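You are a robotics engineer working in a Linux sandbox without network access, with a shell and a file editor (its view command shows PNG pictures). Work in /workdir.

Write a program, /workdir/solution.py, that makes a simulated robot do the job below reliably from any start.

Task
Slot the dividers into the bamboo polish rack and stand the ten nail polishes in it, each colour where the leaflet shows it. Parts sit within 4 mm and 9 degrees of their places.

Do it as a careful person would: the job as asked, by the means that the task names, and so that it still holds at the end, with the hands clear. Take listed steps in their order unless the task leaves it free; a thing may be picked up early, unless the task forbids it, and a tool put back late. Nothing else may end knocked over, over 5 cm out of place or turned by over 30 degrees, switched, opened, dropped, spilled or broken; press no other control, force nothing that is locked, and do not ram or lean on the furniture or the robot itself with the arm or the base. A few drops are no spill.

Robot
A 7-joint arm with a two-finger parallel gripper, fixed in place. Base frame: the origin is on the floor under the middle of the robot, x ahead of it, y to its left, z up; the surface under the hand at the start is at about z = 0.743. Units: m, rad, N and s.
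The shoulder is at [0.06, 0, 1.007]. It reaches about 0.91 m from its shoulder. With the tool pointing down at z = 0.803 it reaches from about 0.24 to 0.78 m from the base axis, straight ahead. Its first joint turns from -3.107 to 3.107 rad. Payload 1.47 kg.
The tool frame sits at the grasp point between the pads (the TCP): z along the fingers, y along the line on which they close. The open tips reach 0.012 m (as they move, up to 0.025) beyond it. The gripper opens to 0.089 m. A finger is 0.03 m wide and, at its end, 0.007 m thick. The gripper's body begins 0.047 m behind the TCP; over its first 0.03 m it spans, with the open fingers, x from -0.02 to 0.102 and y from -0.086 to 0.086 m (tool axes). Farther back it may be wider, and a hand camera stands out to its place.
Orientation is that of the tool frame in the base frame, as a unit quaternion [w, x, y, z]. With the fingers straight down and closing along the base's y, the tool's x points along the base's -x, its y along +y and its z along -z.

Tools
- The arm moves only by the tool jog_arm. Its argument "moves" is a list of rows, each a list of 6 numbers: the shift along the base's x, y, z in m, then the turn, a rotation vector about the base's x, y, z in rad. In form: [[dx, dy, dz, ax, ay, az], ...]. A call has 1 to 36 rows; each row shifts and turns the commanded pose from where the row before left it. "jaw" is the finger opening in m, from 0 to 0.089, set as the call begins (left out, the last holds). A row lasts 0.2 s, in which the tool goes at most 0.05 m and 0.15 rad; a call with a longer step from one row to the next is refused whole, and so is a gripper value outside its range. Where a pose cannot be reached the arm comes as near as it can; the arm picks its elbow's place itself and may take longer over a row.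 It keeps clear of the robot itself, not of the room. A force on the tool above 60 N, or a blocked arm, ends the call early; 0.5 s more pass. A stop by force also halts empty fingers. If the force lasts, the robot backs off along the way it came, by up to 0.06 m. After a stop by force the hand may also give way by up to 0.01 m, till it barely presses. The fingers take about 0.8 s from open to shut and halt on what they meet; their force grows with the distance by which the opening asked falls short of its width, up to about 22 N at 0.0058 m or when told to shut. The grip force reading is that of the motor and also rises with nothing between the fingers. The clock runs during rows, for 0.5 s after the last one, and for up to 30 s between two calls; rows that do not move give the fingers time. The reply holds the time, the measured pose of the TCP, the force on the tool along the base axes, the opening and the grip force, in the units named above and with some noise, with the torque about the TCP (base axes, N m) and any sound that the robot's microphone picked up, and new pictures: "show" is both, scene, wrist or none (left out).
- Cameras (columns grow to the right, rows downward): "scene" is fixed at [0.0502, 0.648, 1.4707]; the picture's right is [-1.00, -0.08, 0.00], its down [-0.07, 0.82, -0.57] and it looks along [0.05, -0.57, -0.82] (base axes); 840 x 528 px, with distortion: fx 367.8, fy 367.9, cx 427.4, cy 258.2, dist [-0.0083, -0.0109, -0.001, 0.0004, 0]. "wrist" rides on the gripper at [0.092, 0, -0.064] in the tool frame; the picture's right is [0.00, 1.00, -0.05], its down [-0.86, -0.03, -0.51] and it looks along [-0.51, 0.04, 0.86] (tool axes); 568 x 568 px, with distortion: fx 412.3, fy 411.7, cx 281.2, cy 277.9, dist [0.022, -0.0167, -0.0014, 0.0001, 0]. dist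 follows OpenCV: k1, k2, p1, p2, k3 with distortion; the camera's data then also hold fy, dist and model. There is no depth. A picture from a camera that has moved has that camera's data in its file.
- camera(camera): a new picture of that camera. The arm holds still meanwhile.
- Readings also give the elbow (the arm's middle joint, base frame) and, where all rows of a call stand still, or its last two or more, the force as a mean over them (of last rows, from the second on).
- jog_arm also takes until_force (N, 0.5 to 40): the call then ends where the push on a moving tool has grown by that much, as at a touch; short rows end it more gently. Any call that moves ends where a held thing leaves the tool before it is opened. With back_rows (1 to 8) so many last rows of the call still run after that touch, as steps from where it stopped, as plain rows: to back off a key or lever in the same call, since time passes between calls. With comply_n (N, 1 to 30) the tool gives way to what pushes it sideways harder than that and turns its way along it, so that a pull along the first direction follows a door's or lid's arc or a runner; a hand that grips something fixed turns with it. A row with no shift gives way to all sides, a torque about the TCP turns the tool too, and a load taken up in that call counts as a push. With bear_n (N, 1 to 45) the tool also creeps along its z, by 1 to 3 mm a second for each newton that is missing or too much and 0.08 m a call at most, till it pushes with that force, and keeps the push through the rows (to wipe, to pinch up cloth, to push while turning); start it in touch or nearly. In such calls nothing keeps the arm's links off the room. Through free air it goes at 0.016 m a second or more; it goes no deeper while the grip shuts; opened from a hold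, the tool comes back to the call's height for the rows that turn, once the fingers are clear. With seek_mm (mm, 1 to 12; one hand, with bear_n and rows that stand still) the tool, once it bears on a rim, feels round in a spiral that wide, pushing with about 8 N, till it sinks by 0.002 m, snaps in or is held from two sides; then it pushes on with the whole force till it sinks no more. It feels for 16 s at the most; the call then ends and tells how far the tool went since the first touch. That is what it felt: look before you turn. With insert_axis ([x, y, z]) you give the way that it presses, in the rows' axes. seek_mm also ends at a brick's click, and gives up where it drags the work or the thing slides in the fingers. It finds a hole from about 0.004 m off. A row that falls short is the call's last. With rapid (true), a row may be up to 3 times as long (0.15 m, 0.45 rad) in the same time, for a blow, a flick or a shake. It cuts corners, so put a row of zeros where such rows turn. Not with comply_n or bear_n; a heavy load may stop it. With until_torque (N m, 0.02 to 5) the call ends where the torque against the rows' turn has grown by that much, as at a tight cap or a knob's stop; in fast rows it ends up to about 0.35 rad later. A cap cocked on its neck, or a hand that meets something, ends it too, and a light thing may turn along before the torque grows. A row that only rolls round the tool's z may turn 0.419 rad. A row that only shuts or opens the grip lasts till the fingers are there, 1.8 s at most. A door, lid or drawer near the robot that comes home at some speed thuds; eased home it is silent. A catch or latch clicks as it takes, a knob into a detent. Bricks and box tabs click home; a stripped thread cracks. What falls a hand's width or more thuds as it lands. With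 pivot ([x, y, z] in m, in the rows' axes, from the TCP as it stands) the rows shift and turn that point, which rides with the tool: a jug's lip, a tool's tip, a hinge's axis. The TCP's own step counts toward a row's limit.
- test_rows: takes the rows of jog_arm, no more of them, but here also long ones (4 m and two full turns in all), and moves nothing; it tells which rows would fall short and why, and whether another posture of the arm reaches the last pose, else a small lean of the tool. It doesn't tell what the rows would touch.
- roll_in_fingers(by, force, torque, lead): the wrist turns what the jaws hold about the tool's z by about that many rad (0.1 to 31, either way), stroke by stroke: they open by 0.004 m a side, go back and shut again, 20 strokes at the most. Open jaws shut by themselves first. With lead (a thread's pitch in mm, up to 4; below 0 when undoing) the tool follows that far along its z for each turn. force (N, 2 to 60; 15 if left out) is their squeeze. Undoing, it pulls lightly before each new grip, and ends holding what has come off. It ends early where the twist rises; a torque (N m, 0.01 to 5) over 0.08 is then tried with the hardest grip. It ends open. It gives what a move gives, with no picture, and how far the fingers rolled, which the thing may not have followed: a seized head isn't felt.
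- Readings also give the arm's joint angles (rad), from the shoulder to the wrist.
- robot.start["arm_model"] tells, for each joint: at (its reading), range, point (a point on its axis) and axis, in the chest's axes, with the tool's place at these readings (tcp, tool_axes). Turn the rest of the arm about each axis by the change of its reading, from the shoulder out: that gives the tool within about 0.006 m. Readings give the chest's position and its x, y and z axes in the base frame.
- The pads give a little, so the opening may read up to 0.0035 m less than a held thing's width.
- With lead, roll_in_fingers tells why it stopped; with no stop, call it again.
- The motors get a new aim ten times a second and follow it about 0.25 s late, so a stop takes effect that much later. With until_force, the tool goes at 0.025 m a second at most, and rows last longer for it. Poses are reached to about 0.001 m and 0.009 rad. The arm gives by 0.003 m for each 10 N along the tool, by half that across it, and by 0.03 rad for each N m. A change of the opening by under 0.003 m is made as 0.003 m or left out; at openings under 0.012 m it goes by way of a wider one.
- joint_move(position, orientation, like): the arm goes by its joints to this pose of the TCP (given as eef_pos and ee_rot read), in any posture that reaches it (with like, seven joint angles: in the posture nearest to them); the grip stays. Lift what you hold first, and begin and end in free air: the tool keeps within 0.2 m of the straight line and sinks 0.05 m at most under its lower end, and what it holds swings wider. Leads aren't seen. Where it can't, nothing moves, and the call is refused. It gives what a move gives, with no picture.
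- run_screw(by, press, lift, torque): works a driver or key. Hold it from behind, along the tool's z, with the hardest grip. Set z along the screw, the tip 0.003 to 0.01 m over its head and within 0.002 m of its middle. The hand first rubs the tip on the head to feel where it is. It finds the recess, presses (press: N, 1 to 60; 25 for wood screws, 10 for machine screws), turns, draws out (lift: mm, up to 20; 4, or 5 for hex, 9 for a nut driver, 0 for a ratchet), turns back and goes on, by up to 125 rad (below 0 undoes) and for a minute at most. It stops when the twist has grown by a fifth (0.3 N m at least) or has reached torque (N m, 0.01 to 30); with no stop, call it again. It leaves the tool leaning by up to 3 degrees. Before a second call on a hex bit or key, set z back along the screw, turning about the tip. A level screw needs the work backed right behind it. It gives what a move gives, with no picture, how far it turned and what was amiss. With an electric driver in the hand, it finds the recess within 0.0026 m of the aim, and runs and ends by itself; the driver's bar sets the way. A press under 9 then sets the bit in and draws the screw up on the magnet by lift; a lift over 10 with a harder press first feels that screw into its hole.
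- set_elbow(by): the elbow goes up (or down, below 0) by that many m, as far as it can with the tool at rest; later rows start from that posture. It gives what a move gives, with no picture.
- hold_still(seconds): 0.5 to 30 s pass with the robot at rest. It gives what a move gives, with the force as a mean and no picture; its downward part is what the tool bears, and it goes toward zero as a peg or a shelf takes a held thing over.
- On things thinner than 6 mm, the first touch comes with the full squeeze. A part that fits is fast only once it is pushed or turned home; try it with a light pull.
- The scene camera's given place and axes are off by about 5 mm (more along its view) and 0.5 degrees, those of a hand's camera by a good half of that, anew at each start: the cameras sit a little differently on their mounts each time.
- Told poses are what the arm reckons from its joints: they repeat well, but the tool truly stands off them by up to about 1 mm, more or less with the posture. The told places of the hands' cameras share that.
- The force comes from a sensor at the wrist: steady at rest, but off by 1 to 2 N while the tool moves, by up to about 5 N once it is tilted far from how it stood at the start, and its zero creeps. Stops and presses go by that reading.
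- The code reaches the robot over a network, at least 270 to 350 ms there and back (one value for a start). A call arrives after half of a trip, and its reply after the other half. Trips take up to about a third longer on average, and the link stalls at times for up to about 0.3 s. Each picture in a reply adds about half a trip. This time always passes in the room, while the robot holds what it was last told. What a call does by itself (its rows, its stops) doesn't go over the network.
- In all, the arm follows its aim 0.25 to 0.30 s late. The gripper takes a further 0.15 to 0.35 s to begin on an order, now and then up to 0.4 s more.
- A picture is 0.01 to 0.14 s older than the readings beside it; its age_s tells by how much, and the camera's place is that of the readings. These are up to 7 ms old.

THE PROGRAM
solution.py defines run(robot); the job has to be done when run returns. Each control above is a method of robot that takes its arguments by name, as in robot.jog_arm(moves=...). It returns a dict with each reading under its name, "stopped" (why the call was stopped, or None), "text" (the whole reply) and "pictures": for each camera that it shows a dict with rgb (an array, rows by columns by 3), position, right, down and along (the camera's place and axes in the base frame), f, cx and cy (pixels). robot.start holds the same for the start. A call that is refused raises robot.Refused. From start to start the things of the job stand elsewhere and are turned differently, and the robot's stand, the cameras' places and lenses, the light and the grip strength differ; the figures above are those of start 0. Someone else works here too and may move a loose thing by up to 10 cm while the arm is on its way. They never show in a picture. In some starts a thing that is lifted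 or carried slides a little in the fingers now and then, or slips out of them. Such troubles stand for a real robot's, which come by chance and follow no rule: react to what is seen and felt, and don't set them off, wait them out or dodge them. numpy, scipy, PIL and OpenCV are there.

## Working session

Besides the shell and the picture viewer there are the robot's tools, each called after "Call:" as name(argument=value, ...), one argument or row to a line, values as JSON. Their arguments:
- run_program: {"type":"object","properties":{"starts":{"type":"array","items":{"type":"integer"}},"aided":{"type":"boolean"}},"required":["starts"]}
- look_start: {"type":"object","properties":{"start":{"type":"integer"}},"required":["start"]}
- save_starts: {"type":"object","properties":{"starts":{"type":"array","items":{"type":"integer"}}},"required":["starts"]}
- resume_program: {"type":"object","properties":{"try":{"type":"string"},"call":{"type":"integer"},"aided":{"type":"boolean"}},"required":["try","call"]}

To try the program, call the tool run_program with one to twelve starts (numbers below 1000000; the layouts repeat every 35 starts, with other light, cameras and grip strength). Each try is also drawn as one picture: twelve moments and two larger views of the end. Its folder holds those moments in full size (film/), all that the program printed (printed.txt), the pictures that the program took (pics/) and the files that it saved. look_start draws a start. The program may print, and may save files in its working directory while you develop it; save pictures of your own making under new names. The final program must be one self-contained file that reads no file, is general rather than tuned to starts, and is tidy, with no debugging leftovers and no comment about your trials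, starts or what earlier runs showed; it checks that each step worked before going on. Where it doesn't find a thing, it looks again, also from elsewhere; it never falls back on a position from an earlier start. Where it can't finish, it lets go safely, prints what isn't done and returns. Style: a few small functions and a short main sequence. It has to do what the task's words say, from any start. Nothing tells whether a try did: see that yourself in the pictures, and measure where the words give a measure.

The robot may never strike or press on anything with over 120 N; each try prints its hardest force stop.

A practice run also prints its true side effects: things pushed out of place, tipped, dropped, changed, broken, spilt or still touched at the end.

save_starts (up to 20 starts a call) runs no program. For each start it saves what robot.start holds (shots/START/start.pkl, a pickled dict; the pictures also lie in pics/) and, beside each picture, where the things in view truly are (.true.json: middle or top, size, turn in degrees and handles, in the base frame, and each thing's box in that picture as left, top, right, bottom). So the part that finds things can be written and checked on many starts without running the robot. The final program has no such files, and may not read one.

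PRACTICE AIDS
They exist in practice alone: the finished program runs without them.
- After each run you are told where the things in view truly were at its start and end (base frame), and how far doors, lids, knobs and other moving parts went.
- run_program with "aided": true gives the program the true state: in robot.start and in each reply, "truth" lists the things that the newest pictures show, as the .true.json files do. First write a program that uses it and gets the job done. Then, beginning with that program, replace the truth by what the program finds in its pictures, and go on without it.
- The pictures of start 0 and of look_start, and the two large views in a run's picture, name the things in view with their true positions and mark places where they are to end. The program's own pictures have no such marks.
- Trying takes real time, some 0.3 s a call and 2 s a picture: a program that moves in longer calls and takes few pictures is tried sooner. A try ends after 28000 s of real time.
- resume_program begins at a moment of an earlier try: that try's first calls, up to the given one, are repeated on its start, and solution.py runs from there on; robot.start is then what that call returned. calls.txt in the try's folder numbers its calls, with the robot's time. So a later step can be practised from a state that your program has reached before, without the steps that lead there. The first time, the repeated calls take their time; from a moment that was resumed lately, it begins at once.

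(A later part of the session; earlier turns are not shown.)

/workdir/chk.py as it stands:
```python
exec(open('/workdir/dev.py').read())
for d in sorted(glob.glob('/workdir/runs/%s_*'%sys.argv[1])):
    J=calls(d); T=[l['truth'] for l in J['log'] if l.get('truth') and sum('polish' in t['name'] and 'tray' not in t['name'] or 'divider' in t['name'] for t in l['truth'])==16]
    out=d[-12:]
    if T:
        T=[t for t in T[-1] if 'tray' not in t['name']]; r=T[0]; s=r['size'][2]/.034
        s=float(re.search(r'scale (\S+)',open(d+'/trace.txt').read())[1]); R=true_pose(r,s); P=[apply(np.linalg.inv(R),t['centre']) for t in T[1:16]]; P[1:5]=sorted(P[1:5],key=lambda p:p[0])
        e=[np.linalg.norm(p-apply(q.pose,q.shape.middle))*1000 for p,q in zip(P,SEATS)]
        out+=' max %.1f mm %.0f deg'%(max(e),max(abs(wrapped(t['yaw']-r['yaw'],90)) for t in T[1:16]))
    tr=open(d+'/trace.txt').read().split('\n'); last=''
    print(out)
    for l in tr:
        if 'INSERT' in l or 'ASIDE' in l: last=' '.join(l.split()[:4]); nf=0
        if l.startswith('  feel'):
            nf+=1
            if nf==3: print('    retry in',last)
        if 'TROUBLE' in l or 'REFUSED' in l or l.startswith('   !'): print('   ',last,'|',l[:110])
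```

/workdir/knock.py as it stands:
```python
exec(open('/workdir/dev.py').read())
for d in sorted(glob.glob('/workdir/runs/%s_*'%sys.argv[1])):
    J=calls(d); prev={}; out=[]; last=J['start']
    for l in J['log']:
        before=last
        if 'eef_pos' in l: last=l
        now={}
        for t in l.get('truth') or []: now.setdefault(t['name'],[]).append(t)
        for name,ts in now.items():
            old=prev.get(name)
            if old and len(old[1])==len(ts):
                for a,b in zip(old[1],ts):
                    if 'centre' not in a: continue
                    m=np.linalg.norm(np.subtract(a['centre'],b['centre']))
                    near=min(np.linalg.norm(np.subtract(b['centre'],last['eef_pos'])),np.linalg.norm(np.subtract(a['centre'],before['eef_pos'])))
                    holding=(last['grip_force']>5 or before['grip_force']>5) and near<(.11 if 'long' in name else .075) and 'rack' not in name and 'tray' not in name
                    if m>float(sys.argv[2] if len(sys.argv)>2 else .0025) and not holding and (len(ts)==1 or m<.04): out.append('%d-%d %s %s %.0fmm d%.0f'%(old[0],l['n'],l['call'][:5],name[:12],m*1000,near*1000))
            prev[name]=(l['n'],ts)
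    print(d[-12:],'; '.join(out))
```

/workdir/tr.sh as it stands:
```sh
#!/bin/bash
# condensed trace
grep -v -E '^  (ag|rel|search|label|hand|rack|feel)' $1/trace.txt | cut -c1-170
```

Call:
run_program(
  starts=[210,216,222,223,226,230,231,239,240,242,253,249],
  aided=true,
)

```text
start 210: the program ran to its end; ended at 737 s after 416 calls; force stops 0; side effects: none; picture: runs/017_start210/film.png
truly, at the start (base frame, m): bamboo polish rack middle [0.52, 0.317, 0.759], turned -103.0 degrees; long divider middle [0.709, 0.193, 0.764], turned 137.0 degrees; short divider middle [0.332, 0.559, 0.764], turned 142.0 degrees; short divider middle [0.362, 0.597, 0.764], turned 142.0 degrees; short divider middle [0.415, 0.493, 0.764], turned 142.0 degrees; short divider middle [0.445, 0.531, 0.764], turned 142.0 degrees; purple nail polish middle [0.682, 0.1, 0.795], turned -47.0 degrees; black nail polish middle [0.537, 0.065, 0.781], turned -158.0 degrees; pink nail polish middle [0.738, 0.0, 0.781], turned -88.0 degrees; blue nail polish middle [0.617, 0.192, 0.795], turned -173.0 degrees; teal nail polish middle [0.305, 0.379, 0.795], turned 3.0 degrees; red nail polish middle [0.221, 0.483, 0.795], turned -47.0 degrees; green nail polish middle [0.741, 0.257, 0.781], turned -101.0 degrees; orange nail polish middle [0.268, 0.51, 0.795], turned -177.0 degrees; yellow nail polish middle [0.263, 0.431, 0.795], turned 118.0 degrees; white nail polish middle [0.356, 0.436, 0.795], turned 4.0 degrees
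truly, at the end (base frame, m): bamboo polish rack middle [0.52, 0.317, 0.759], turned -103.0 degrees; long divider middle [0.521, 0.317, 0.77], turned -103.0 degrees; short divider middle [0.517, 0.3, 0.77], turned -13.0 degrees; short divider middle [0.509, 0.265, 0.77], turned 167.0 degrees; short divider middle [0.525, 0.334, 0.77], turned -14.0 degrees; short divider middle [0.533, 0.369, 0.77], turned -13.0 degrees; purple nail polish middle [0.554, 0.383, 0.79], turned -105.0 degrees; black nail polish middle [0.547, 0.348, 0.79], turned -107.0 degrees; pink nail polish middle [0.538, 0.313, 0.79], turned -14.0 degrees; blue nail polish middle [0.53, 0.279, 0.79], turned -103.0 degrees; teal nail polish middle [0.522, 0.244, 0.79], turned -13.0 degrees; red nail polish middle [0.52, 0.391, 0.79], turned -14.0 degrees; green nail polish middle [0.512, 0.356, 0.79], turned -107.0 degrees; orange nail polish middle [0.503, 0.321, 0.79], turned 167.0 degrees; yellow nail polish middle [0.496, 0.287, 0.79], turned 165.0 degrees; white nail polish middle [0.487, 0.253, 0.79], turned -14.0 degrees
The dividers and the polishes sit in the rack as the leaflet shows.

start 216: the program ran to its end; ended at 908 s after 532 calls; force stops 0; side effects: none; picture: runs/017_start216/film.png
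truly, at the start (base frame, m): bamboo polish rack middle [0.628, 0.207, 0.758], turned -131.0 degrees; long divider middle [0.781, 0.057, 0.763], turned 140.0 degrees; short divider middle [0.427, 0.431, 0.763], turned 118.0 degrees; short divider middle [0.474, 0.455, 0.763], turned 118.0 degrees; short divider middle [0.481, 0.329, 0.763], turned 118.0 degrees; short divider middle [0.527, 0.354, 0.763], turned 118.0 degrees; pink nail polish middle [0.717, -0.176, 0.781], turned -68.0 degrees; black nail polish middle [0.337, 0.34, 0.796], turned -105.0 degrees; teal nail polish middle [0.381, 0.209, 0.796], turned 19.0 degrees; red nail polish middle [0.648, -0.005, 0.796], turned 100.0 degrees; orange nail polish middle [0.611, -0.067, 0.781], turned -35.0 degrees; yellow nail polish middle [0.278, 0.404, 0.796], turned 153.0 degrees; purple nail polish middle [0.75, 0.001, 0.796], turned -107.0 degrees; blue nail polish middle [0.824, -0.178, 0.756], turned -128.0 degrees; green nail polish middle [0.446, 0.313, 0.796], turned -1.0 degrees; white nail polish middle [0.391, 0.363, 0.796], turned 105.0 degrees
truly, at the end (base frame, m): bamboo polish rack middle [0.628, 0.207, 0.758], turned -131.0 degrees; long divider middle [0.628, 0.206, 0.769], turned -131.0 degrees; short divider middle [0.666, 0.249, 0.769], turned -41.0 degrees; short divider middle [0.615, 0.192, 0.769], turned -41.0 degrees; short divider middle [0.591, 0.162, 0.769], turned 139.0 degrees; short divider middle [0.64, 0.22, 0.769], turned -41.0 degrees; pink nail polish middle [0.692, 0.251, 0.791], turned -41.0 degrees; black nail polish middle [0.668, 0.222, 0.791], turned -131.0 degrees; teal nail polish middle [0.642, 0.194, 0.791], turned -40.0 degrees; red nail polish middle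 [0.618, 0.165, 0.791], turned 138.0 degrees; orange nail polish middle [0.592, 0.135, 0.791], turned -41.0 degrees; yellow nail polish middle [0.663, 0.277, 0.791], turned 50.0 degrees; purple nail polish middle [0.639, 0.247, 0.791], turned -41.0 degrees; blue nail polish middle [0.614, 0.219, 0.791], turned 50.0 degrees; green nail polish middle [0.589, 0.191, 0.791], turned 50.0 degrees; white nail polish middle [0.563, 0.162, 0.791], turned 49.0 degrees
The dividers and the polishes sit in the rack as the leaflet shows.

start 222: the program ran to its end; ended at 717 s after 413 calls; force stops 0; side effects: none; picture: runs/017_start222/film.png
truly, at the start (base frame, m): bamboo polish rack middle [0.628, 0.303, 0.753], turned -39.0 degrees; long divider middle [0.824, 0.119, 0.757], turned 122.0 degrees; short divider middle [0.449, 0.548, 0.757], turned 128.0 degrees; short divider middle [0.488, 0.578, 0.757], turned 128.0 degrees; short divider middle [0.515, 0.461, 0.757], turned 128.0 degrees; short divider middle [0.554, 0.492, 0.757], turned 128.0 degrees; yellow nail polish middle [0.45, 0.394, 0.789], turned -72.0 degrees; blue nail polish middle [0.736, 0.056, 0.789], turned -31.0 degrees; teal nail polish middle [0.317, 0.487, 0.789], turned 104.0 degrees; orange nail polish middle [0.69, 0.007, 0.789], turned -121.0 degrees; green nail polish middle [0.853, 0.122, 0.789], turned -9.0 degrees; red nail polish middle [0.414, 0.354, 0.789], turned 159.0 degrees; pink nail polish middle [0.792, -0.074, 0.774], turned -100.0 degrees; black nail polish middle [0.621, -0.009, 0.774], turned 161.0 degrees; purple nail polish middle [0.442, 0.263, 0.774], turned 151.0 degrees; white nail polish middle [0.401, 0.484, 0.789], turned -13.0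 degrees
truly, at the end (base frame, m): bamboo polish rack middle [0.629, 0.303, 0.753], turned -39.0 degrees; long divider middle [0.63, 0.304, 0.763], turned 141.0 degrees; short divider middle [0.672, 0.27, 0.763], turned 51.0 degrees; short divider middle [0.643, 0.292, 0.763], turned -129.0 degrees; short divider middle [0.616, 0.315, 0.763], turned 52.0 degrees; short divider middle [0.588, 0.337, 0.763], turned -129.0 degrees; yellow nail polish middle [0.583, 0.363, 0.784], turned -38.0 degrees; blue nail polish middle [0.613, 0.34, 0.784], turned -39.0 degrees; teal nail polish middle [0.641, 0.318, 0.784], turned 52.0 degrees; orange nail polish middle [0.671, 0.295, 0.784], turned -129.0 degrees; green nail polish middle [0.698, 0.272, 0.784], turned 52.0 degrees; red nail polish middle [0.562, 0.335, 0.784], turned 140.0 degrees; pink nail polish middle [0.591, 0.312, 0.784], turned -38.0 degrees; black nail polish middle [0.619, 0.29, 0.784], turned 138.0 degrees; purple nail polish middle [0.645, 0.267, 0.784], turned 140.0 degrees; white nail polish middle [0.674, 0.244, 0.784], turned -38.0 degrees
The dividers and the polishes sit in the rack as the leaflet shows.

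start 223: the program ran to its end; ended at 726 s after 417 calls; force stops 0; side effects: none; picture: runs/017_start223/film.png
truly, at the start (base frame, m): bamboo polish rack middle [0.467, 0.273, 0.749], turned -97.0 degrees; long divider middle [0.69, 0.17, 0.754], turned 131.0 degrees; short divider middle [0.311, 0.512, 0.754], turned 128.0 degrees; short divider middle [0.348, 0.541, 0.754], turned -51.0 degrees; short divider middle [0.374, 0.433, 0.754], turned 128.0 degrees; short divider middle [0.411, 0.461, 0.754], turned 128.0 degrees; purple nail polish middle [0.291, 0.347, 0.783], turned -162.0 degrees; black nail polish middle [0.553, 0.028, 0.769], turned 142.0 degrees; pink nail polish middle [0.577, -0.069, 0.769], turned -127.0 degrees; blue nail polish middle [0.594, 0.213, 0.783], turned 145.0 degrees; teal nail polish middle [0.24, 0.417, 0.783], turned 121.0 degrees; red nail polish middle [0.328, 0.422, 0.783], turned -96.0 degrees; green nail polish middle [0.608, 0.108, 0.783], turned 48.0 degrees; orange nail polish middle [0.713, -0.042, 0.769], turned -61.0 degrees; yellow nail polish middle [0.289, 0.475, 0.783], turned 39.0 degrees; white nail polish middle [0.195, 0.451, 0.783], turned -24.0 degrees
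truly, at the end (base frame, m): bamboo polish rack middle [0.467, 0.273, 0.749], turned -97.0 degrees; long divider middle [0.468, 0.273, 0.759], turned -97.0 degrees; short divider middle [0.465, 0.256, 0.759], turned 173.0 degrees; short divider middle [0.474, 0.323, 0.759], turned -7.0 degrees; short divider middle [0.462, 0.222, 0.759], turned -7.0 degrees; short divider middle [0.47, 0.29, 0.759], turned -7.0 degrees; purple nail polish middle [0.491, 0.337, 0.779], turned 174.0 degrees; black nail polish middle [0.489, 0.304, 0.779], turned 173.0 degrees; pink nail polish middle [0.485, 0.271, 0.779], turned -96.0 degrees; blue nail polish middle [0.481, 0.237, 0.779], turned 173.0 degrees; teal nail polish middle [0.477, 0.204, 0.779], turned 83.0 degrees; red nail polish middle [0.459, 0.342, 0.779], turned 174.0 degrees; green nail polish middle [0.456, 0.309, 0.779], turned 83.0 degrees; orange nail polish middle [0.451, 0.275, 0.779], turned -7.0 degrees; yellow nail polish middle [0.447, 0.241, 0.779], turned -7.0 degrees; white nail polish middle [0.443, 0.207, 0.779], turned -96.0 degrees
The dividers and the polishes sit in the rack as the leaflet shows.

start 226: the program ran to its end; ended at 721 s after 417 calls; force stops 0; side effects: none; picture: runs/017_start226/film.png
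truly, at the start (base frame, m): bamboo polish rack middle [0.624, 0.354, 0.757], turned -132.0 degrees; long divider middle [0.82, 0.208, 0.762], turned 148.0 degrees; short divider middle [0.39, 0.538, 0.762], turned 132.0 degrees; short divider middle [0.427, 0.571, 0.762], turned 132.0 degrees; short divider middle [0.464, 0.456, 0.762], turned 132.0 degrees; short divider middle [0.501, 0.489, 0.762], turned 132.0 degrees; purple nail polish middle [0.555, 0.48, 0.779], turned 123.0 degrees; yellow nail polish middle [0.29, 0.458, 0.794], turned 174.0 degrees; black nail polish middle [0.713, 0.022, 0.779], turned -72.0 degrees; orange nail polish middle [0.401, 0.434, 0.794], turned 14.0 degrees; teal nail polish middle [0.897, 0.117, 0.794], turned 124.0 degrees; green nail polish middle [0.434, 0.365, 0.794], turned -98.0 degrees; blue nail polish middle [0.675, 0.101, 0.794], turned -77.0 degrees; red nail polish middle [0.303, 0.404, 0.794], turned -130.0 degrees; pink nail polish middle [0.793, -0.012, 0.779], turned 40.0 degrees; white nail polish middle [0.659, 0.132, 0.794], turned 96.0 degrees
truly, at the end (base frame, m): bamboo polish rack middle [0.624, 0.353, 0.757], turned -132.0 degrees; long divider middle [0.625, 0.353, 0.768], turned -132.0 degrees; short divider middle [0.588, 0.312, 0.768], turned -43.0 degrees; short divider middle [0.613, 0.339, 0.768], turned 138.0 degrees; short divider middle [0.637, 0.366, 0.768], turned 138.0 degrees; short divider middle [0.662, 0.393, 0.768], turned -42.0 degrees; purple nail polish middle [0.687, 0.393, 0.789], turned 138.0 degrees; yellow nail polish middle [0.663, 0.367, 0.789], turned 138.0 degrees; black nail polish middle [0.638, 0.341, 0.789], turned -42.0 degrees; orange nail polish middle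 [0.614, 0.313, 0.789], turned -42.0 degrees; teal nail polish middle [0.589, 0.285, 0.789], turned -132.0 degrees; green nail polish middle [0.66, 0.419, 0.789], turned -133.0 degrees; blue nail polish middle [0.637, 0.392, 0.789], turned -43.0 degrees; red nail polish middle [0.612, 0.365, 0.789], turned 137.0 degrees; pink nail polish middle [0.587, 0.338, 0.789], turned 138.0 degrees; white nail polish middle [0.563, 0.311, 0.789], turned 137.0 degrees
The dividers and the polishes sit in the rack as the leaflet shows.

start 230: the program ran to its end; ended at 706 s after 412 calls; force stops 0; side effects: none; picture: runs/017_start230/film.png
truly, at the start (base frame, m): bamboo polish rack middle [0.733, -0.009, 0.759], turned -7.0 degrees; long divider middle [0.749, -0.24, 0.764], turned 103.0 degrees; short divider middle [0.674, 0.274, 0.764], turned 98.0 degrees; short divider middle [0.727, 0.281, 0.764], turned 98.0 degrees; short divider middle [0.69, 0.157, 0.764], turned 98.0 degrees; short divider middle [0.743, 0.164, 0.764], turned 98.0 degrees; purple nail polish middle [0.524, 0.187, 0.798], turned -124.0 degrees; yellow nail polish middle [0.596, -0.233, 0.798], turned -67.0 degrees; black nail polish middle [0.56, 0.118, 0.798], turned -139.0 degrees; orange nail polish middle [0.591, 0.25, 0.798], turned 152.0 degrees; teal nail polish middle [0.693, -0.314, 0.798], turned -167.0 degrees; green nail polish middle [0.528, 0.292, 0.798], turned 62.0 degrees; blue nail polish middle [0.55, -0.181, 0.798], turned -167.0 degrees; red nail polish middle [0.675, -0.242, 0.798], turned -73.0 degrees; pink nail polish middle [0.544, -0.365, 0.782], turned 162.0 degrees; white nail polish middle [0.61, 0.143, 0.798], turned 84.0 degrees
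truly, at the end (base frame, m): bamboo polish rack middle [0.734, -0.01, 0.759], turned -6.0 degrees; long divider middle [0.733, -0.009, 0.771], turned 173.0 degrees; short divider middle [0.714, -0.007, 0.771], turned 84.0 degrees; short divider middle [0.753, -0.011, 0.771], turned 84.0 degrees; short divider middle [0.676, -0.002, 0.771], turned 84.0 degrees; short divider middle [0.792, -0.015, 0.771], turned 83.0 degrees; purple nail polish middle [0.659, 0.02, 0.793], turned 174.0 degrees; yellow nail polish middle [0.697, 0.015, 0.793], turned -5.0 degrees; black nail polish middle [0.736, 0.011, 0.793], turned 174.0 degrees; orange nail polish middle [0.776, 0.006, 0.793], turned 83.0 degrees; teal nail polish middle [0.814, 0.001, 0.793], turned 174.0 degrees; green nail polish middle [0.654, -0.018, 0.793], turned -5.0 degrees; blue nail polish middle [0.694, -0.024, 0.793], turned -97.0 degrees; red nail polish middle [0.733, -0.028, 0.793], turned -96.0 degrees; pink nail polish middle [0.771, -0.032, 0.793], turned 173.0 degrees; white nail polish middle [0.81, -0.038, 0.793], turned -6.0 degrees
The dividers and the polishes sit in the rack as the leaflet shows.

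start 231: the program ran to its end; ended at 728 s after 412 calls; force stops 0; side effects: none; picture: runs/017_start231/film.png
truly, at the start (base frame, m): bamboo polish rack middle [0.497, 0.428, 0.764], turned 27.0 degrees; long divider middle [0.692, 0.272, 0.768], turned 124.0 degrees; short divider middle [0.309, 0.665, 0.768], turned 126.0 degrees; short divider middle [0.348, 0.693, 0.768], turned 126.0 degrees; short divider middle [0.371, 0.578, 0.768], turned 126.0 degrees; short divider middle [0.411, 0.606, 0.768], turned 126.0 degrees; purple nail polish middle [0.723, 0.156, 0.8], turned -117.0 degrees; yellow nail polish middle [0.306, 0.533, 0.8], turned -82.0 degrees; black nail polish middle [0.543, 0.069, 0.785], turned -73.0 degrees; orange nail polish middle [0.687, 0.063, 0.785], turned 100.0 degrees; teal nail polish middle [0.24, 0.49, 0.8], turned -118.0 degrees; green nail polish middle [0.186, 0.612, 0.8], turned 69.0 degrees; blue nail polish middle [0.529, 0.234, 0.8], turned 26.0 degrees; red nail polish middle [0.277, 0.607, 0.8], turned -30.0 degrees; pink nail polish middle [0.644, 0.011, 0.785], turned -44.0 degrees; white nail polish middle [0.214, 0.535, 0.8], turned 60.0 degrees
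truly, at the end (base frame, m): bamboo polish rack middle [0.498, 0.428, 0.763], turned 27.0 degrees; long divider middle [0.498, 0.429, 0.774], turned -153.0 degrees; short divider middle [0.545, 0.453, 0.774], turned 117.0 degrees; short divider middle [0.482, 0.42, 0.774], turned 117.0 degrees; short divider middle [0.513, 0.437, 0.774], turned 117.0 degrees; short divider middle [0.45, 0.404, 0.774], turned 117.0 degrees; purple nail polish middle [0.425, 0.413, 0.795], turned -63.0 degrees; yellow nail polish middle [0.458, 0.429, 0.795], turned -63.0 degrees; black nail polish middle [0.491, 0.445, 0.795], turned -63.0 degrees; orange nail polish middle [0.522, 0.462, 0.795], turned 118.0 degrees; teal nail polish middle [0.552, 0.477, 0.795], turned -153.0 degrees; green nail polish middle [0.443, 0.38, 0.795], turned 31.0 degrees; blue nail polish middle [0.475, 0.396, 0.795], turned 28.0 degrees; red nail polish middle [0.505, 0.414, 0.795], turned -63.0 degrees; pink nail polish middle [0.537, 0.428, 0.795], turned -64.0 degrees; white nail polish middle [0.569, 0.445, 0.795], turned 117.0 degrees
The dividers and the polishes sit in the rack as the leaflet shows.

start 239: the program ran to its end; ended at 725 s after 411 calls; force stops 0; side effects: none; picture: runs/017_start239/film.png
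truly, at the start (base frame, m): bamboo polish rack middle [0.552, -0.175, 0.75], turned 93.0 degrees; long divider middle [0.588, -0.439, 0.755], turned 97.0 degrees; short divider middle [0.588, 0.141, 0.755], turned 103.0 degrees; short divider middle [0.637, 0.152, 0.755], turned 103.0 degrees; short divider middle [0.613, 0.033, 0.755], turned 103.0 degrees; short divider middle [0.662, 0.044, 0.755], turned 103.0 degrees; teal nail polish middle [0.564, -0.533, 0.787], turned -33.0 degrees; red nail polish middle [0.483, -0.36, 0.787], turned 44.0 degrees; black nail polish middle [0.46, 0.031, 0.787], turned 11.0 degrees; pink nail polish middle [0.365, -0.555, 0.772], turned -93.0 degrees; yellow nail polish middle [0.529, -0.46, 0.787], turned 25.0 degrees; blue nail polish middle [0.561, 0.019, 0.787], turned 151.0 degrees; green nail polish middle [0.499, -0.019, 0.787], turned -50.0 degrees; purple nail polish middle [0.531, 0.109, 0.787], turned -30.0 degrees; orange nail polish middle [0.461, -0.506, 0.787], turned 144.0 degrees; white nail polish middle [0.464, 0.119, 0.787], turned 113.0 degrees
truly, at the end (base frame, m): bamboo polish rack middle [0.551, -0.175, 0.75], turned 93.0 degrees; long divider middle [0.551, -0.175, 0.761], turned 93.0 degrees; short divider middle [0.551, -0.193, 0.761], turned -177.0 degrees; short divider middle [0.547, -0.119, 0.761], turned -177.0 degrees; short divider middle [0.549, -0.156, 0.761], turned -177.0 degrees; short divider middle [0.554, -0.23, 0.761], turned -176.0 degrees; teal nail polish middle [0.538, -0.25, 0.782], turned 4.0 degrees; red nail polish middle [0.534, -0.213, 0.782], turned 4.0 degrees; black nail polish middle [0.532, -0.176, 0.782], turned -87.0 degrees; pink nail polish middle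 [0.529, -0.139, 0.782], turned -87.0 degrees; yellow nail polish middle [0.527, -0.102, 0.782], turned 4.0 degrees; blue nail polish middle [0.574, -0.247, 0.782], turned 93.0 degrees; green nail polish middle [0.571, -0.211, 0.782], turned -174.0 degrees; purple nail polish middle [0.569, -0.174, 0.782], turned 3.0 degrees; orange nail polish middle [0.566, -0.136, 0.782], turned -177.0 degrees; white nail polish middle [0.564, -0.1, 0.782], turned 92.0 degrees
The dividers and the polishes sit in the rack as the leaflet shows.

start 240: the program ran to its end; ended at 753 s after 435 calls; force stops 0; side effects: none; picture: runs/017_start240/film.png
truly, at the start (base frame, m): bamboo polish rack middle [0.504, 0.295, 0.749], turned 38.0 degrees; long divider middle [0.693, 0.165, 0.754], turned 135.0 degrees; short divider middle [0.33, 0.536, 0.754], turned 116.0 degrees; short divider middle [0.378, 0.56, 0.754], turned 116.0 degrees; short divider middle [0.382, 0.432, 0.754], turned 116.0 degrees; short divider middle [0.429, 0.456, 0.754], turned 116.0 degrees; purple nail polish middle [0.586, 0.151, 0.788], turned -128.0 degrees; teal nail polish middle [0.253, 0.363, 0.788], turned 146.0 degrees; red nail polish middle [0.507, 0.124, 0.788], turned -19.0 degrees; pink nail polish middle [0.613, -0.061, 0.772], turned 91.0 degrees; yellow nail polish middle [0.201, 0.464, 0.788], turned -18.0 degrees; orange nail polish middle [0.676, -0.017, 0.788], turned -98.0 degrees; black nail polish middle [0.252, 0.445, 0.788], turned 30.0 degrees; blue nail polish middle [0.552, 0.058, 0.788], turned -133.0 degrees; green nail polish middle [0.291, 0.486, 0.788], turned -158.0 degrees; white nail polish middle [0.356, 0.4, 0.788], turned 55.0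 degrees
truly, at the end (base frame, m): bamboo polish rack middle [0.504, 0.295, 0.749], turned 38.0 degrees; long divider middle [0.504, 0.296, 0.761], turned -142.0 degrees; short divider middle [0.519, 0.307, 0.761], turned 128.0 degrees; short divider middle [0.458, 0.26, 0.761], turned -52.0 degrees; short divider middle [0.55, 0.331, 0.761], turned -52.0 degrees; short divider middle [0.488, 0.284, 0.761], turned -52.0 degrees; purple nail polish middle [0.431, 0.265, 0.783], turned -142.0 degrees; teal nail polish middle [0.461, 0.287, 0.783], turned 128.0 degrees; red nail polish middle [0.492, 0.311, 0.783], turned 38.0 degrees; pink nail polish middle [0.522, 0.335, 0.783], turned 128.0 degrees; yellow nail polish middle [0.552, 0.359, 0.783], turned -52.0 degrees; orange nail polish middle [0.454, 0.232, 0.783], turned -142.0 degrees; black nail polish middle [0.485, 0.257, 0.783], turned 38.0 degrees; blue nail polish middle [0.516, 0.28, 0.783], turned -142.0 degrees; green nail polish middle [0.546, 0.304, 0.783], turned -142.0 degrees; white nail polish middle [0.576, 0.329, 0.783], turned -52.0 degrees
The dividers and the polishes sit in the rack as the leaflet shows.

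start 242: the program ran to its end; ended at 921 s after 498 calls; force stops 0; side effects: none; picture: runs/017_start242/film.png
truly, at the start (base frame, m): bamboo polish rack middle [0.619, 0.326, 0.75], turned -140.0 degrees; long divider middle [0.81, 0.192, 0.756], turned 126.0 degrees; short divider middle [0.411, 0.576, 0.756], turned 133.0 degrees; short divider middle [0.45, 0.613, 0.756], turned 133.0 degrees; short divider middle [0.492, 0.491, 0.756], turned 133.0 degrees; short divider middle [0.531, 0.527, 0.756], turned 133.0 degrees; black nail polish middle [0.647, 0.117, 0.79], turned -32.0 degrees; pink nail polish middle [0.328, 0.434, 0.79], turned -169.0 degrees; purple nail polish middle [0.427, 0.363, 0.79], turned 82.0 degrees; red nail polish middle [0.293, 0.494, 0.79], turned -35.0 degrees; green nail polish middle [0.6, 0.184, 0.79], turned 104.0 degrees; teal nail polish middle [0.468, 0.466, 0.79], turned 98.0 degrees; yellow nail polish middle [0.38, 0.454, 0.79], turned 55.0 degrees; blue nail polish middle [0.637, -0.02, 0.752], turned 127.0 degrees; orange nail polish middle [0.728, 0.015, 0.79], turned 32.0 degrees; white nail polish middle [0.689, 0.14, 0.79], turned -113.0 degrees
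truly, at the end (base frame, m): bamboo polish rack middle [0.619, 0.325, 0.75], turned -140.0 degrees; long divider middle [0.619, 0.324, 0.762], turned -140.0 degrees; short divider middle [0.575, 0.287, 0.762], turned -50.0 degrees; short divider middle [0.664, 0.362, 0.762], turned -50.0 degrees; short divider middle [0.634, 0.337, 0.762], turned -50.0 degrees; short divider middle [0.604, 0.312, 0.762], turned -50.0 degrees; black nail polish middle [0.692, 0.36, 0.784], turned -49.0 degrees; pink nail polish middle [0.662, 0.334, 0.784], turned 129.0 degrees; purple nail polish middle [0.633, 0.309, 0.784], turned 39.0 degrees; red nail polish middle [0.602, 0.284, 0.784], turned -49.0 degrees; green nail polish middle [0.573, 0.259, 0.784], turned 130.0 degrees; teal nail polish middle [0.668, 0.39, 0.784], turned 130.0 degrees; yellow nail polish middle [0.636, 0.365, 0.784], turned -49.0 degrees; blue nail polish middle [0.607, 0.339, 0.784], turned -50.0 degrees; orange nail polish middle [0.577, 0.315, 0.784], turned 41.0 degrees; white nail polish middle [0.547, 0.289, 0.784], turned -141.0 degrees
The dividers and the polishes sit in the rack as the leaflet shows.

start 253: the program ran to its end; ended at 850 s after 501 calls; force stops 0; side effects: none; picture: runs/017_start253/film.png
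truly, at the start (base frame, m): bamboo polish rack middle [0.644, -0.229, 0.757], turned -87.0 degrees; long divider middle [0.695, -0.51, 0.762], turned 74.0 degrees; short divider middle [0.63, 0.086, 0.762], turned 100.0 degrees; short divider middle [0.68, 0.096, 0.762], turned 100.0 degrees; short divider middle [0.65, -0.025, 0.762], turned 100.0 degrees; short divider middle [0.7, -0.015, 0.762], turned 100.0 degrees; black nail polish middle [0.581, 0.041, 0.795], turned 168.0 degrees; pink nail polish middle [0.509, -0.543, 0.795], turned -21.0 degrees; purple nail polish middle [0.589, -0.592, 0.795], turned -27.0 degrees; red nail polish middle [0.527, -0.086, 0.795], turned 77.0 degrees; green nail polish middle [0.483, 0.005, 0.795], turned -120.0 degrees; teal nail polish middle [0.562, -0.416, 0.795], turned -100.0 degrees; yellow nail polish middle [0.533, -0.488, 0.795], turned 124.0 degrees; blue nail polish middle [0.582, -0.052, 0.795], turned -56.0 degrees; orange nail polish middle [0.493, 0.065, 0.795], turned 135.0 degrees; white nail polish middle [0.745, -0.461, 0.795], turned -126.0 degrees
truly, at the end (base frame, m): bamboo polish rack middle [0.644, -0.229, 0.757], turned -87.0 degrees; long divider middle [0.644, -0.229, 0.768], turned 92.0 degrees; short divider middle [0.645, -0.248, 0.768], turned -178.0 degrees; short divider middle [0.644, -0.211, 0.768], turned -177.0 degrees; short divider middle [0.642, -0.173, 0.768], turned -177.0 degrees; short divider middle [0.646, -0.285, 0.768], turned -177.0 degrees; black nail polish middle [0.66, -0.153, 0.79], turned 92.0 degrees; pink nail polish middle [0.662, -0.191, 0.79], turned 2.0 degrees; purple nail polish middle [0.663, -0.229, 0.79], turned -90.0 degrees; red nail polish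 middle [0.665, -0.266, 0.79], turned 2.0 degrees; green nail polish middle [0.667, -0.302, 0.79], turned -178.0 degrees; teal nail polish middle [0.622, -0.155, 0.79], turned -87.0 degrees; yellow nail polish middle [0.625, -0.193, 0.79], turned -178.0 degrees; blue nail polish middle [0.626, -0.23, 0.79], turned -177.0 degrees; orange nail polish middle [0.627, -0.268, 0.79], turned 95.0 degrees; white nail polish middle [0.63, -0.305, 0.79], turned -88.0 degrees
The dividers and the polishes sit in the rack as the leaflet shows.

start 249: the program ran to its end; ended at 1320 s after 713 calls; force stops 0; side effects: none; picture: runs/017_start249/film.png
truly, at the start (base frame, m): bamboo polish rack middle [0.558, 0.237, 0.761], turned -170.0 degrees; long divider middle [0.788, 0.112, 0.765], turned 135.0 degrees; short divider middle [0.427, 0.475, 0.765], turned 123.0 degrees; short divider middle [0.468, 0.502, 0.765], turned 123.0 degrees; short divider middle [0.485, 0.386, 0.765], turned 123.0 degrees; short divider middle [0.525, 0.412, 0.765], turned 123.0 degrees; black nail polish middle [0.68, -0.004, 0.796], turned -173.0 degrees; pink nail polish middle [0.677, -0.119, 0.782], turned -50.0 degrees; purple nail polish middle [0.362, 0.461, 0.796], turned 118.0 degrees; red nail polish middle [0.356, 0.346, 0.796], turned -123.0 degrees; green nail polish middle [0.915, 0.171, 0.759], turned 40.0 degrees; teal nail polish middle [0.399, 0.297, 0.796], turned 167.0 degrees; yellow nail polish middle [0.455, 0.338, 0.796], turned -153.0 degrees; blue nail polish middle [0.648, -0.049, 0.782], turned -108.0 degrees; orange nail polish middle [0.818, 0.034, 0.796], turned -111.0 degrees; white nail polish middle [0.315, 0.404, 0.796],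 turned -79.0 degrees
truly, at the end (base frame, m): bamboo polish rack middle [0.56, 0.237, 0.761], turned -170.0 degrees; long divider middle [0.56, 0.236, 0.771], turned 10.0 degrees; short divider middle [0.508, 0.227, 0.771], turned -80.0 degrees; short divider middle [0.578, 0.239, 0.771], turned -80.0 degrees; short divider middle [0.542, 0.234, 0.771], turned -80.0 degrees; short divider middle [0.612, 0.245, 0.771], turned 100.0 degrees; black nail polish middle [0.634, 0.23, 0.791], turned -170.0 degrees; pink nail polish middle [0.598, 0.225, 0.791], turned -80.0 degrees; purple nail polish middle [0.564, 0.218, 0.791], turned 100.0 degrees; red nail polish middle [0.529, 0.213, 0.791], turned -170.0 degrees; green nail polish middle [0.493, 0.207, 0.791], turned -80.0 degrees; teal nail polish middle [0.626, 0.265, 0.791], turned -171.0 degrees; yellow nail polish middle [0.591, 0.26, 0.791], turned -170.0 degrees; blue nail polish middle [0.557, 0.253, 0.791], turned 10.0 degrees; orange nail polish middle [0.522, 0.248, 0.791], turned -80.0 degrees; white nail polish middle [0.488, 0.242, 0.791], turned -81.0 degrees
The dividers and the polishes sit in the rack as the leaflet shows.
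```

```bash
cd /workdir && ls && python3 chk.py 017; python3 knock.py 017; cat build.sh; wc -l src/*
```

```text
build.sh
chk.py
dev.py
knock.py
pics
runs
shots
solution.py
src
src_v1
src_v2
start0
tmp
tr.sh
017_start210 max 1.7 mm 4 deg
017_start216 max 1.9 mm 1 deg
    334 INSERT goal 11 |    ! 345 jog_arm stopped in row 4: the held thing left the tool; the commanded pose is now the measured one {}
    334 INSERT goal 11 | 345 TROUBLE a part slipped out of the fingers
017_start222 max 2.6 mm 3 deg
017_start223 max 1.9 mm 1 deg
017_start226 max 2.2 mm 1 deg
    retry in 250 INSERT goal 9
017_start230 max 3.1 mm 1 deg
017_start231 max 2.4 mm 4 deg
017_start239 max 1.9 mm 3 deg
017_start240 max 2.3 mm 0 deg
     | 24 TROUBLE the pictures of the rack do not agree
017_start242 max 1.6 mm 1 deg
    102 INSERT goal 1 |    REFUSED 114 joint_move it found no way there; nothing moved [ 0.62  0.98  0.    0.71 -0.26  1.43 -1.62]
    102 INSERT goal 1 |    REFUSED 115 joint_move it found no way there; nothing moved [ 0.78  0.98 -0.    0.71 -0.    1.42  0.05]
    102 INSERT goal 1 |    REFUSED 118 joint_move it found no way there; nothing moved [ 0.62  0.98  0.    0.71 -0.26  1.43 -1.62]
    278 INSERT goal 5 |    ! 289 jog_arm stopped in row 4: the held thing left the tool; the commanded pose is now the measured one {}
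    278 INSERT goal 5 | 289 TROUBLE a part slipped out of the fingers
017_start249 max 2.5 mm 1 deg
    166 INSERT goal 4 |    ! 176 jog_arm stopped in row 5: the held thing left the tool; the commanded pose is now the measured one {}
    166 INSERT goal 4 | 176 TROUBLE a part slipped out of the fingers
    225 INSERT goal 4 |    ! 235 jog_arm stopped in row 4: the held thing left the tool; the commanded pose is now the measured one {}
    225 INSERT goal 4 | 235 TROUBLE a part slipped out of the fingers
    284 INSERT goal 4 |    ! 295 jog_arm stopped in row 1: the held thing left the tool; the commanded pose is now the measured one {}
    284 INSERT goal 4 | 295 TROUBLE a part slipped out of the fingers
    468 ASIDE goal 9 | 479 TROUBLE a part sits askew in the fingers
017_start253 max 1.8 mm 3 deg
    328 INSERT goal 14 | 333 TROUBLE a part is not where it was
017_start210 
017_start216 
017_start222 
017_start223 
017_start226 
017_start230 
017_start231 
017_start239 
017_start240 
017_start242 
017_start249 
017_start253 125-126 jog_a pink nail po 3mm d234; 126-127 jog_a second polis 9mm d115; 127-128 jog_a pink nail po 7mm d235; 127-128 jog_a teal nail po 7mm d155; 127-128 jog_a yellow nail  6mm d191; 127-128 jog_a second polis 8mm d118; 120-227 camer purple nail  6mm d176
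#!/bin/bash
cd /workdir
if [ "$1" = final ]; then cat src/[a-y]_*.py > solution.py; elif [ "$1" = drop ]; then cat src/[a-z]_*.py src/zz_drop.py.off > solution.py; else cat src/[a-z]_*.py > solution.py; fi
python3 -c "import solution; print('built', len(open('solution.py').readlines()))"
  118 src/a_geometry.py
   94 src/b_models.py
  205 src/c_vision.py
  183 src/d_arm.py
  229 src/e_scene.py
  150 src/f_plan.py
  245 src/g_job.py
   82 src/z_log.py
   17 src/zz_drop.py.off
 1323 total
```

```bash
cd /workdir && ./tr.sh runs/017_start249 | head -150
```

```text
24 RACK [556.71 236.46 744.88] -170.42 scale 0.964 mount [-0.08  2.19 -0.72]
33 STOCK
81  stock: LE_ TR TR LO0 SH1 SH2 SH3 SH4 BO14 BO12 BO11 BO10 BO8 BO6 BO13 BO7 BO5 BO9_
81 INSERT goal 0 [0.79 0.11] cost 1.12 w 3 lean 20>20 up 1 1
102 INSERT goal 1 [0.52 0.41] cost 0.95 w 3 lean 10>10 up 1 1
124 INSERT goal 2 [0.47 0.5 ] cost 1.14 w 3 lean 10>10 up 1 1
145 INSERT goal 3 [0.48 0.39] cost 1.04 w 3 lean 10>10 up 1 1
166 INSERT goal 4 [0.43 0.47] cost 1.14 w 3 lean 10>10 up 1 1
   ! 176 jog_arm stopped in row 5: the held thing left the tool; the commanded pose is now the measured one {}
176 TROUBLE a part slipped out of the fingers
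177 STOCK
225  stock: LE_ LO0@0 SH1@1 SH2@2 SH3@3 TR TR SH4 BO14 BO10 BO6 BO12 BO7 BO13 BO8 BO11 BO5 BO9_
225 INSERT goal 4 [0.43 0.48] cost 1.15 w 3 lean 10>10 up 1 1
   ! 235 jog_arm stopped in row 4: the held thing left the tool; the commanded pose is now the measured one {}
235 TROUBLE a part slipped out of the fingers
236 STOCK
284  stock: LE_ LO0@0 SH1@1 SH2@2 SH3@3 TR TR SH4 BO14 BO6 BO12 BO10 BO7 BO11 BO8 BO13 BO5 BO9_
284 INSERT goal 4 [0.43 0.47] cost 1.11 w 3 lean 10>10 up 1 1
   ! 295 jog_arm stopped in row 1: the held thing left the tool; the commanded pose is now the measured one {}
295 TROUBLE a part slipped out of the fingers
296 STOCK
344  stock: LE_ LO0@0 SH1@1 SH2@2 SH3@3 TR TR SH4 BO14 BO10 BO6 BO7 BO12 BO8 BO11 BO13 BO5 BO9_
344 INSERT goal 4 [0.43 0.47] cost 1.26 w 3 lean 2>10 up 1 1
365 INSERT goal 6 [ 0.68 -0.12] cost 0.31 w 14 lean 0>0 up 1 1
386 INSERT goal 7 [0.36 0.46] cost 0.01 w 14 lean 0>0 up 1 1
407 INSERT goal 8 [0.35 0.35] cost 0.01 w 14 lean 0>0 up 1 1
428 INSERT goal 5 [ 0.68 -0.  ] cost 0.01 w 14 lean 0>0 up 1 1
449 ASIDE goal 13 [0.82 0.04] cost 0.38 w 14 lean 20>20 up 1 1
468 ASIDE goal 9 [0.89 0.14] cost 8.42 w 30 lean 46>46 up 0 0
479 TROUBLE a part sits askew in the fingers
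485 STOCK
533  stock: LE_ LO0@0 SH1@1 SH2@2 SH3@3 SH4@4 BO5@5 BO6@6 BO7@7 BO8@8 TR TR BO14 BO12 BO13 BO10 BO11 BO9_
533 ASIDE goal 9 [0.89 0.14] cost 8.42 w 30 lean 46>46 up 0 0
552 ASIDE goal 9 [0.64 0.03] cost 1.77 w 30 lean 45>45 up 0 1
572 INSERT goal 9 [0.63 0.07] cost 0.01 w 14 lean 0>0 up 1 1
594 INSERT goal 14 [0.31 0.4 ] cost 0.09 w 14 lean 0>0 up 1 1
615 INSERT goal 12 [ 0.65 -0.05] cost 0.19 w 14 lean 0>0 up 1 1
636 INSERT goal 13 [ 0.74 -0.04] cost 1.48 w 14 lean 10>10 up 1 1
657 INSERT goal 10 [0.4 0.3] cost 0.13 w 14 lean 0>0 up 1 1
678 INSERT goal 11 [0.45 0.34] cost 1.25 w 14 lean 0>0 up 1 1
700 STOCK
712  stock: LE_ LO0@0 SH1@1 SH2@2 SH3@3 SH4@4 BO5@5 BO6@6 BO7@7 BO8@8 BO9@9 BO10@10 BO11@11 BO12@12 BO13@13 BO14@14
cpu 193.57
```

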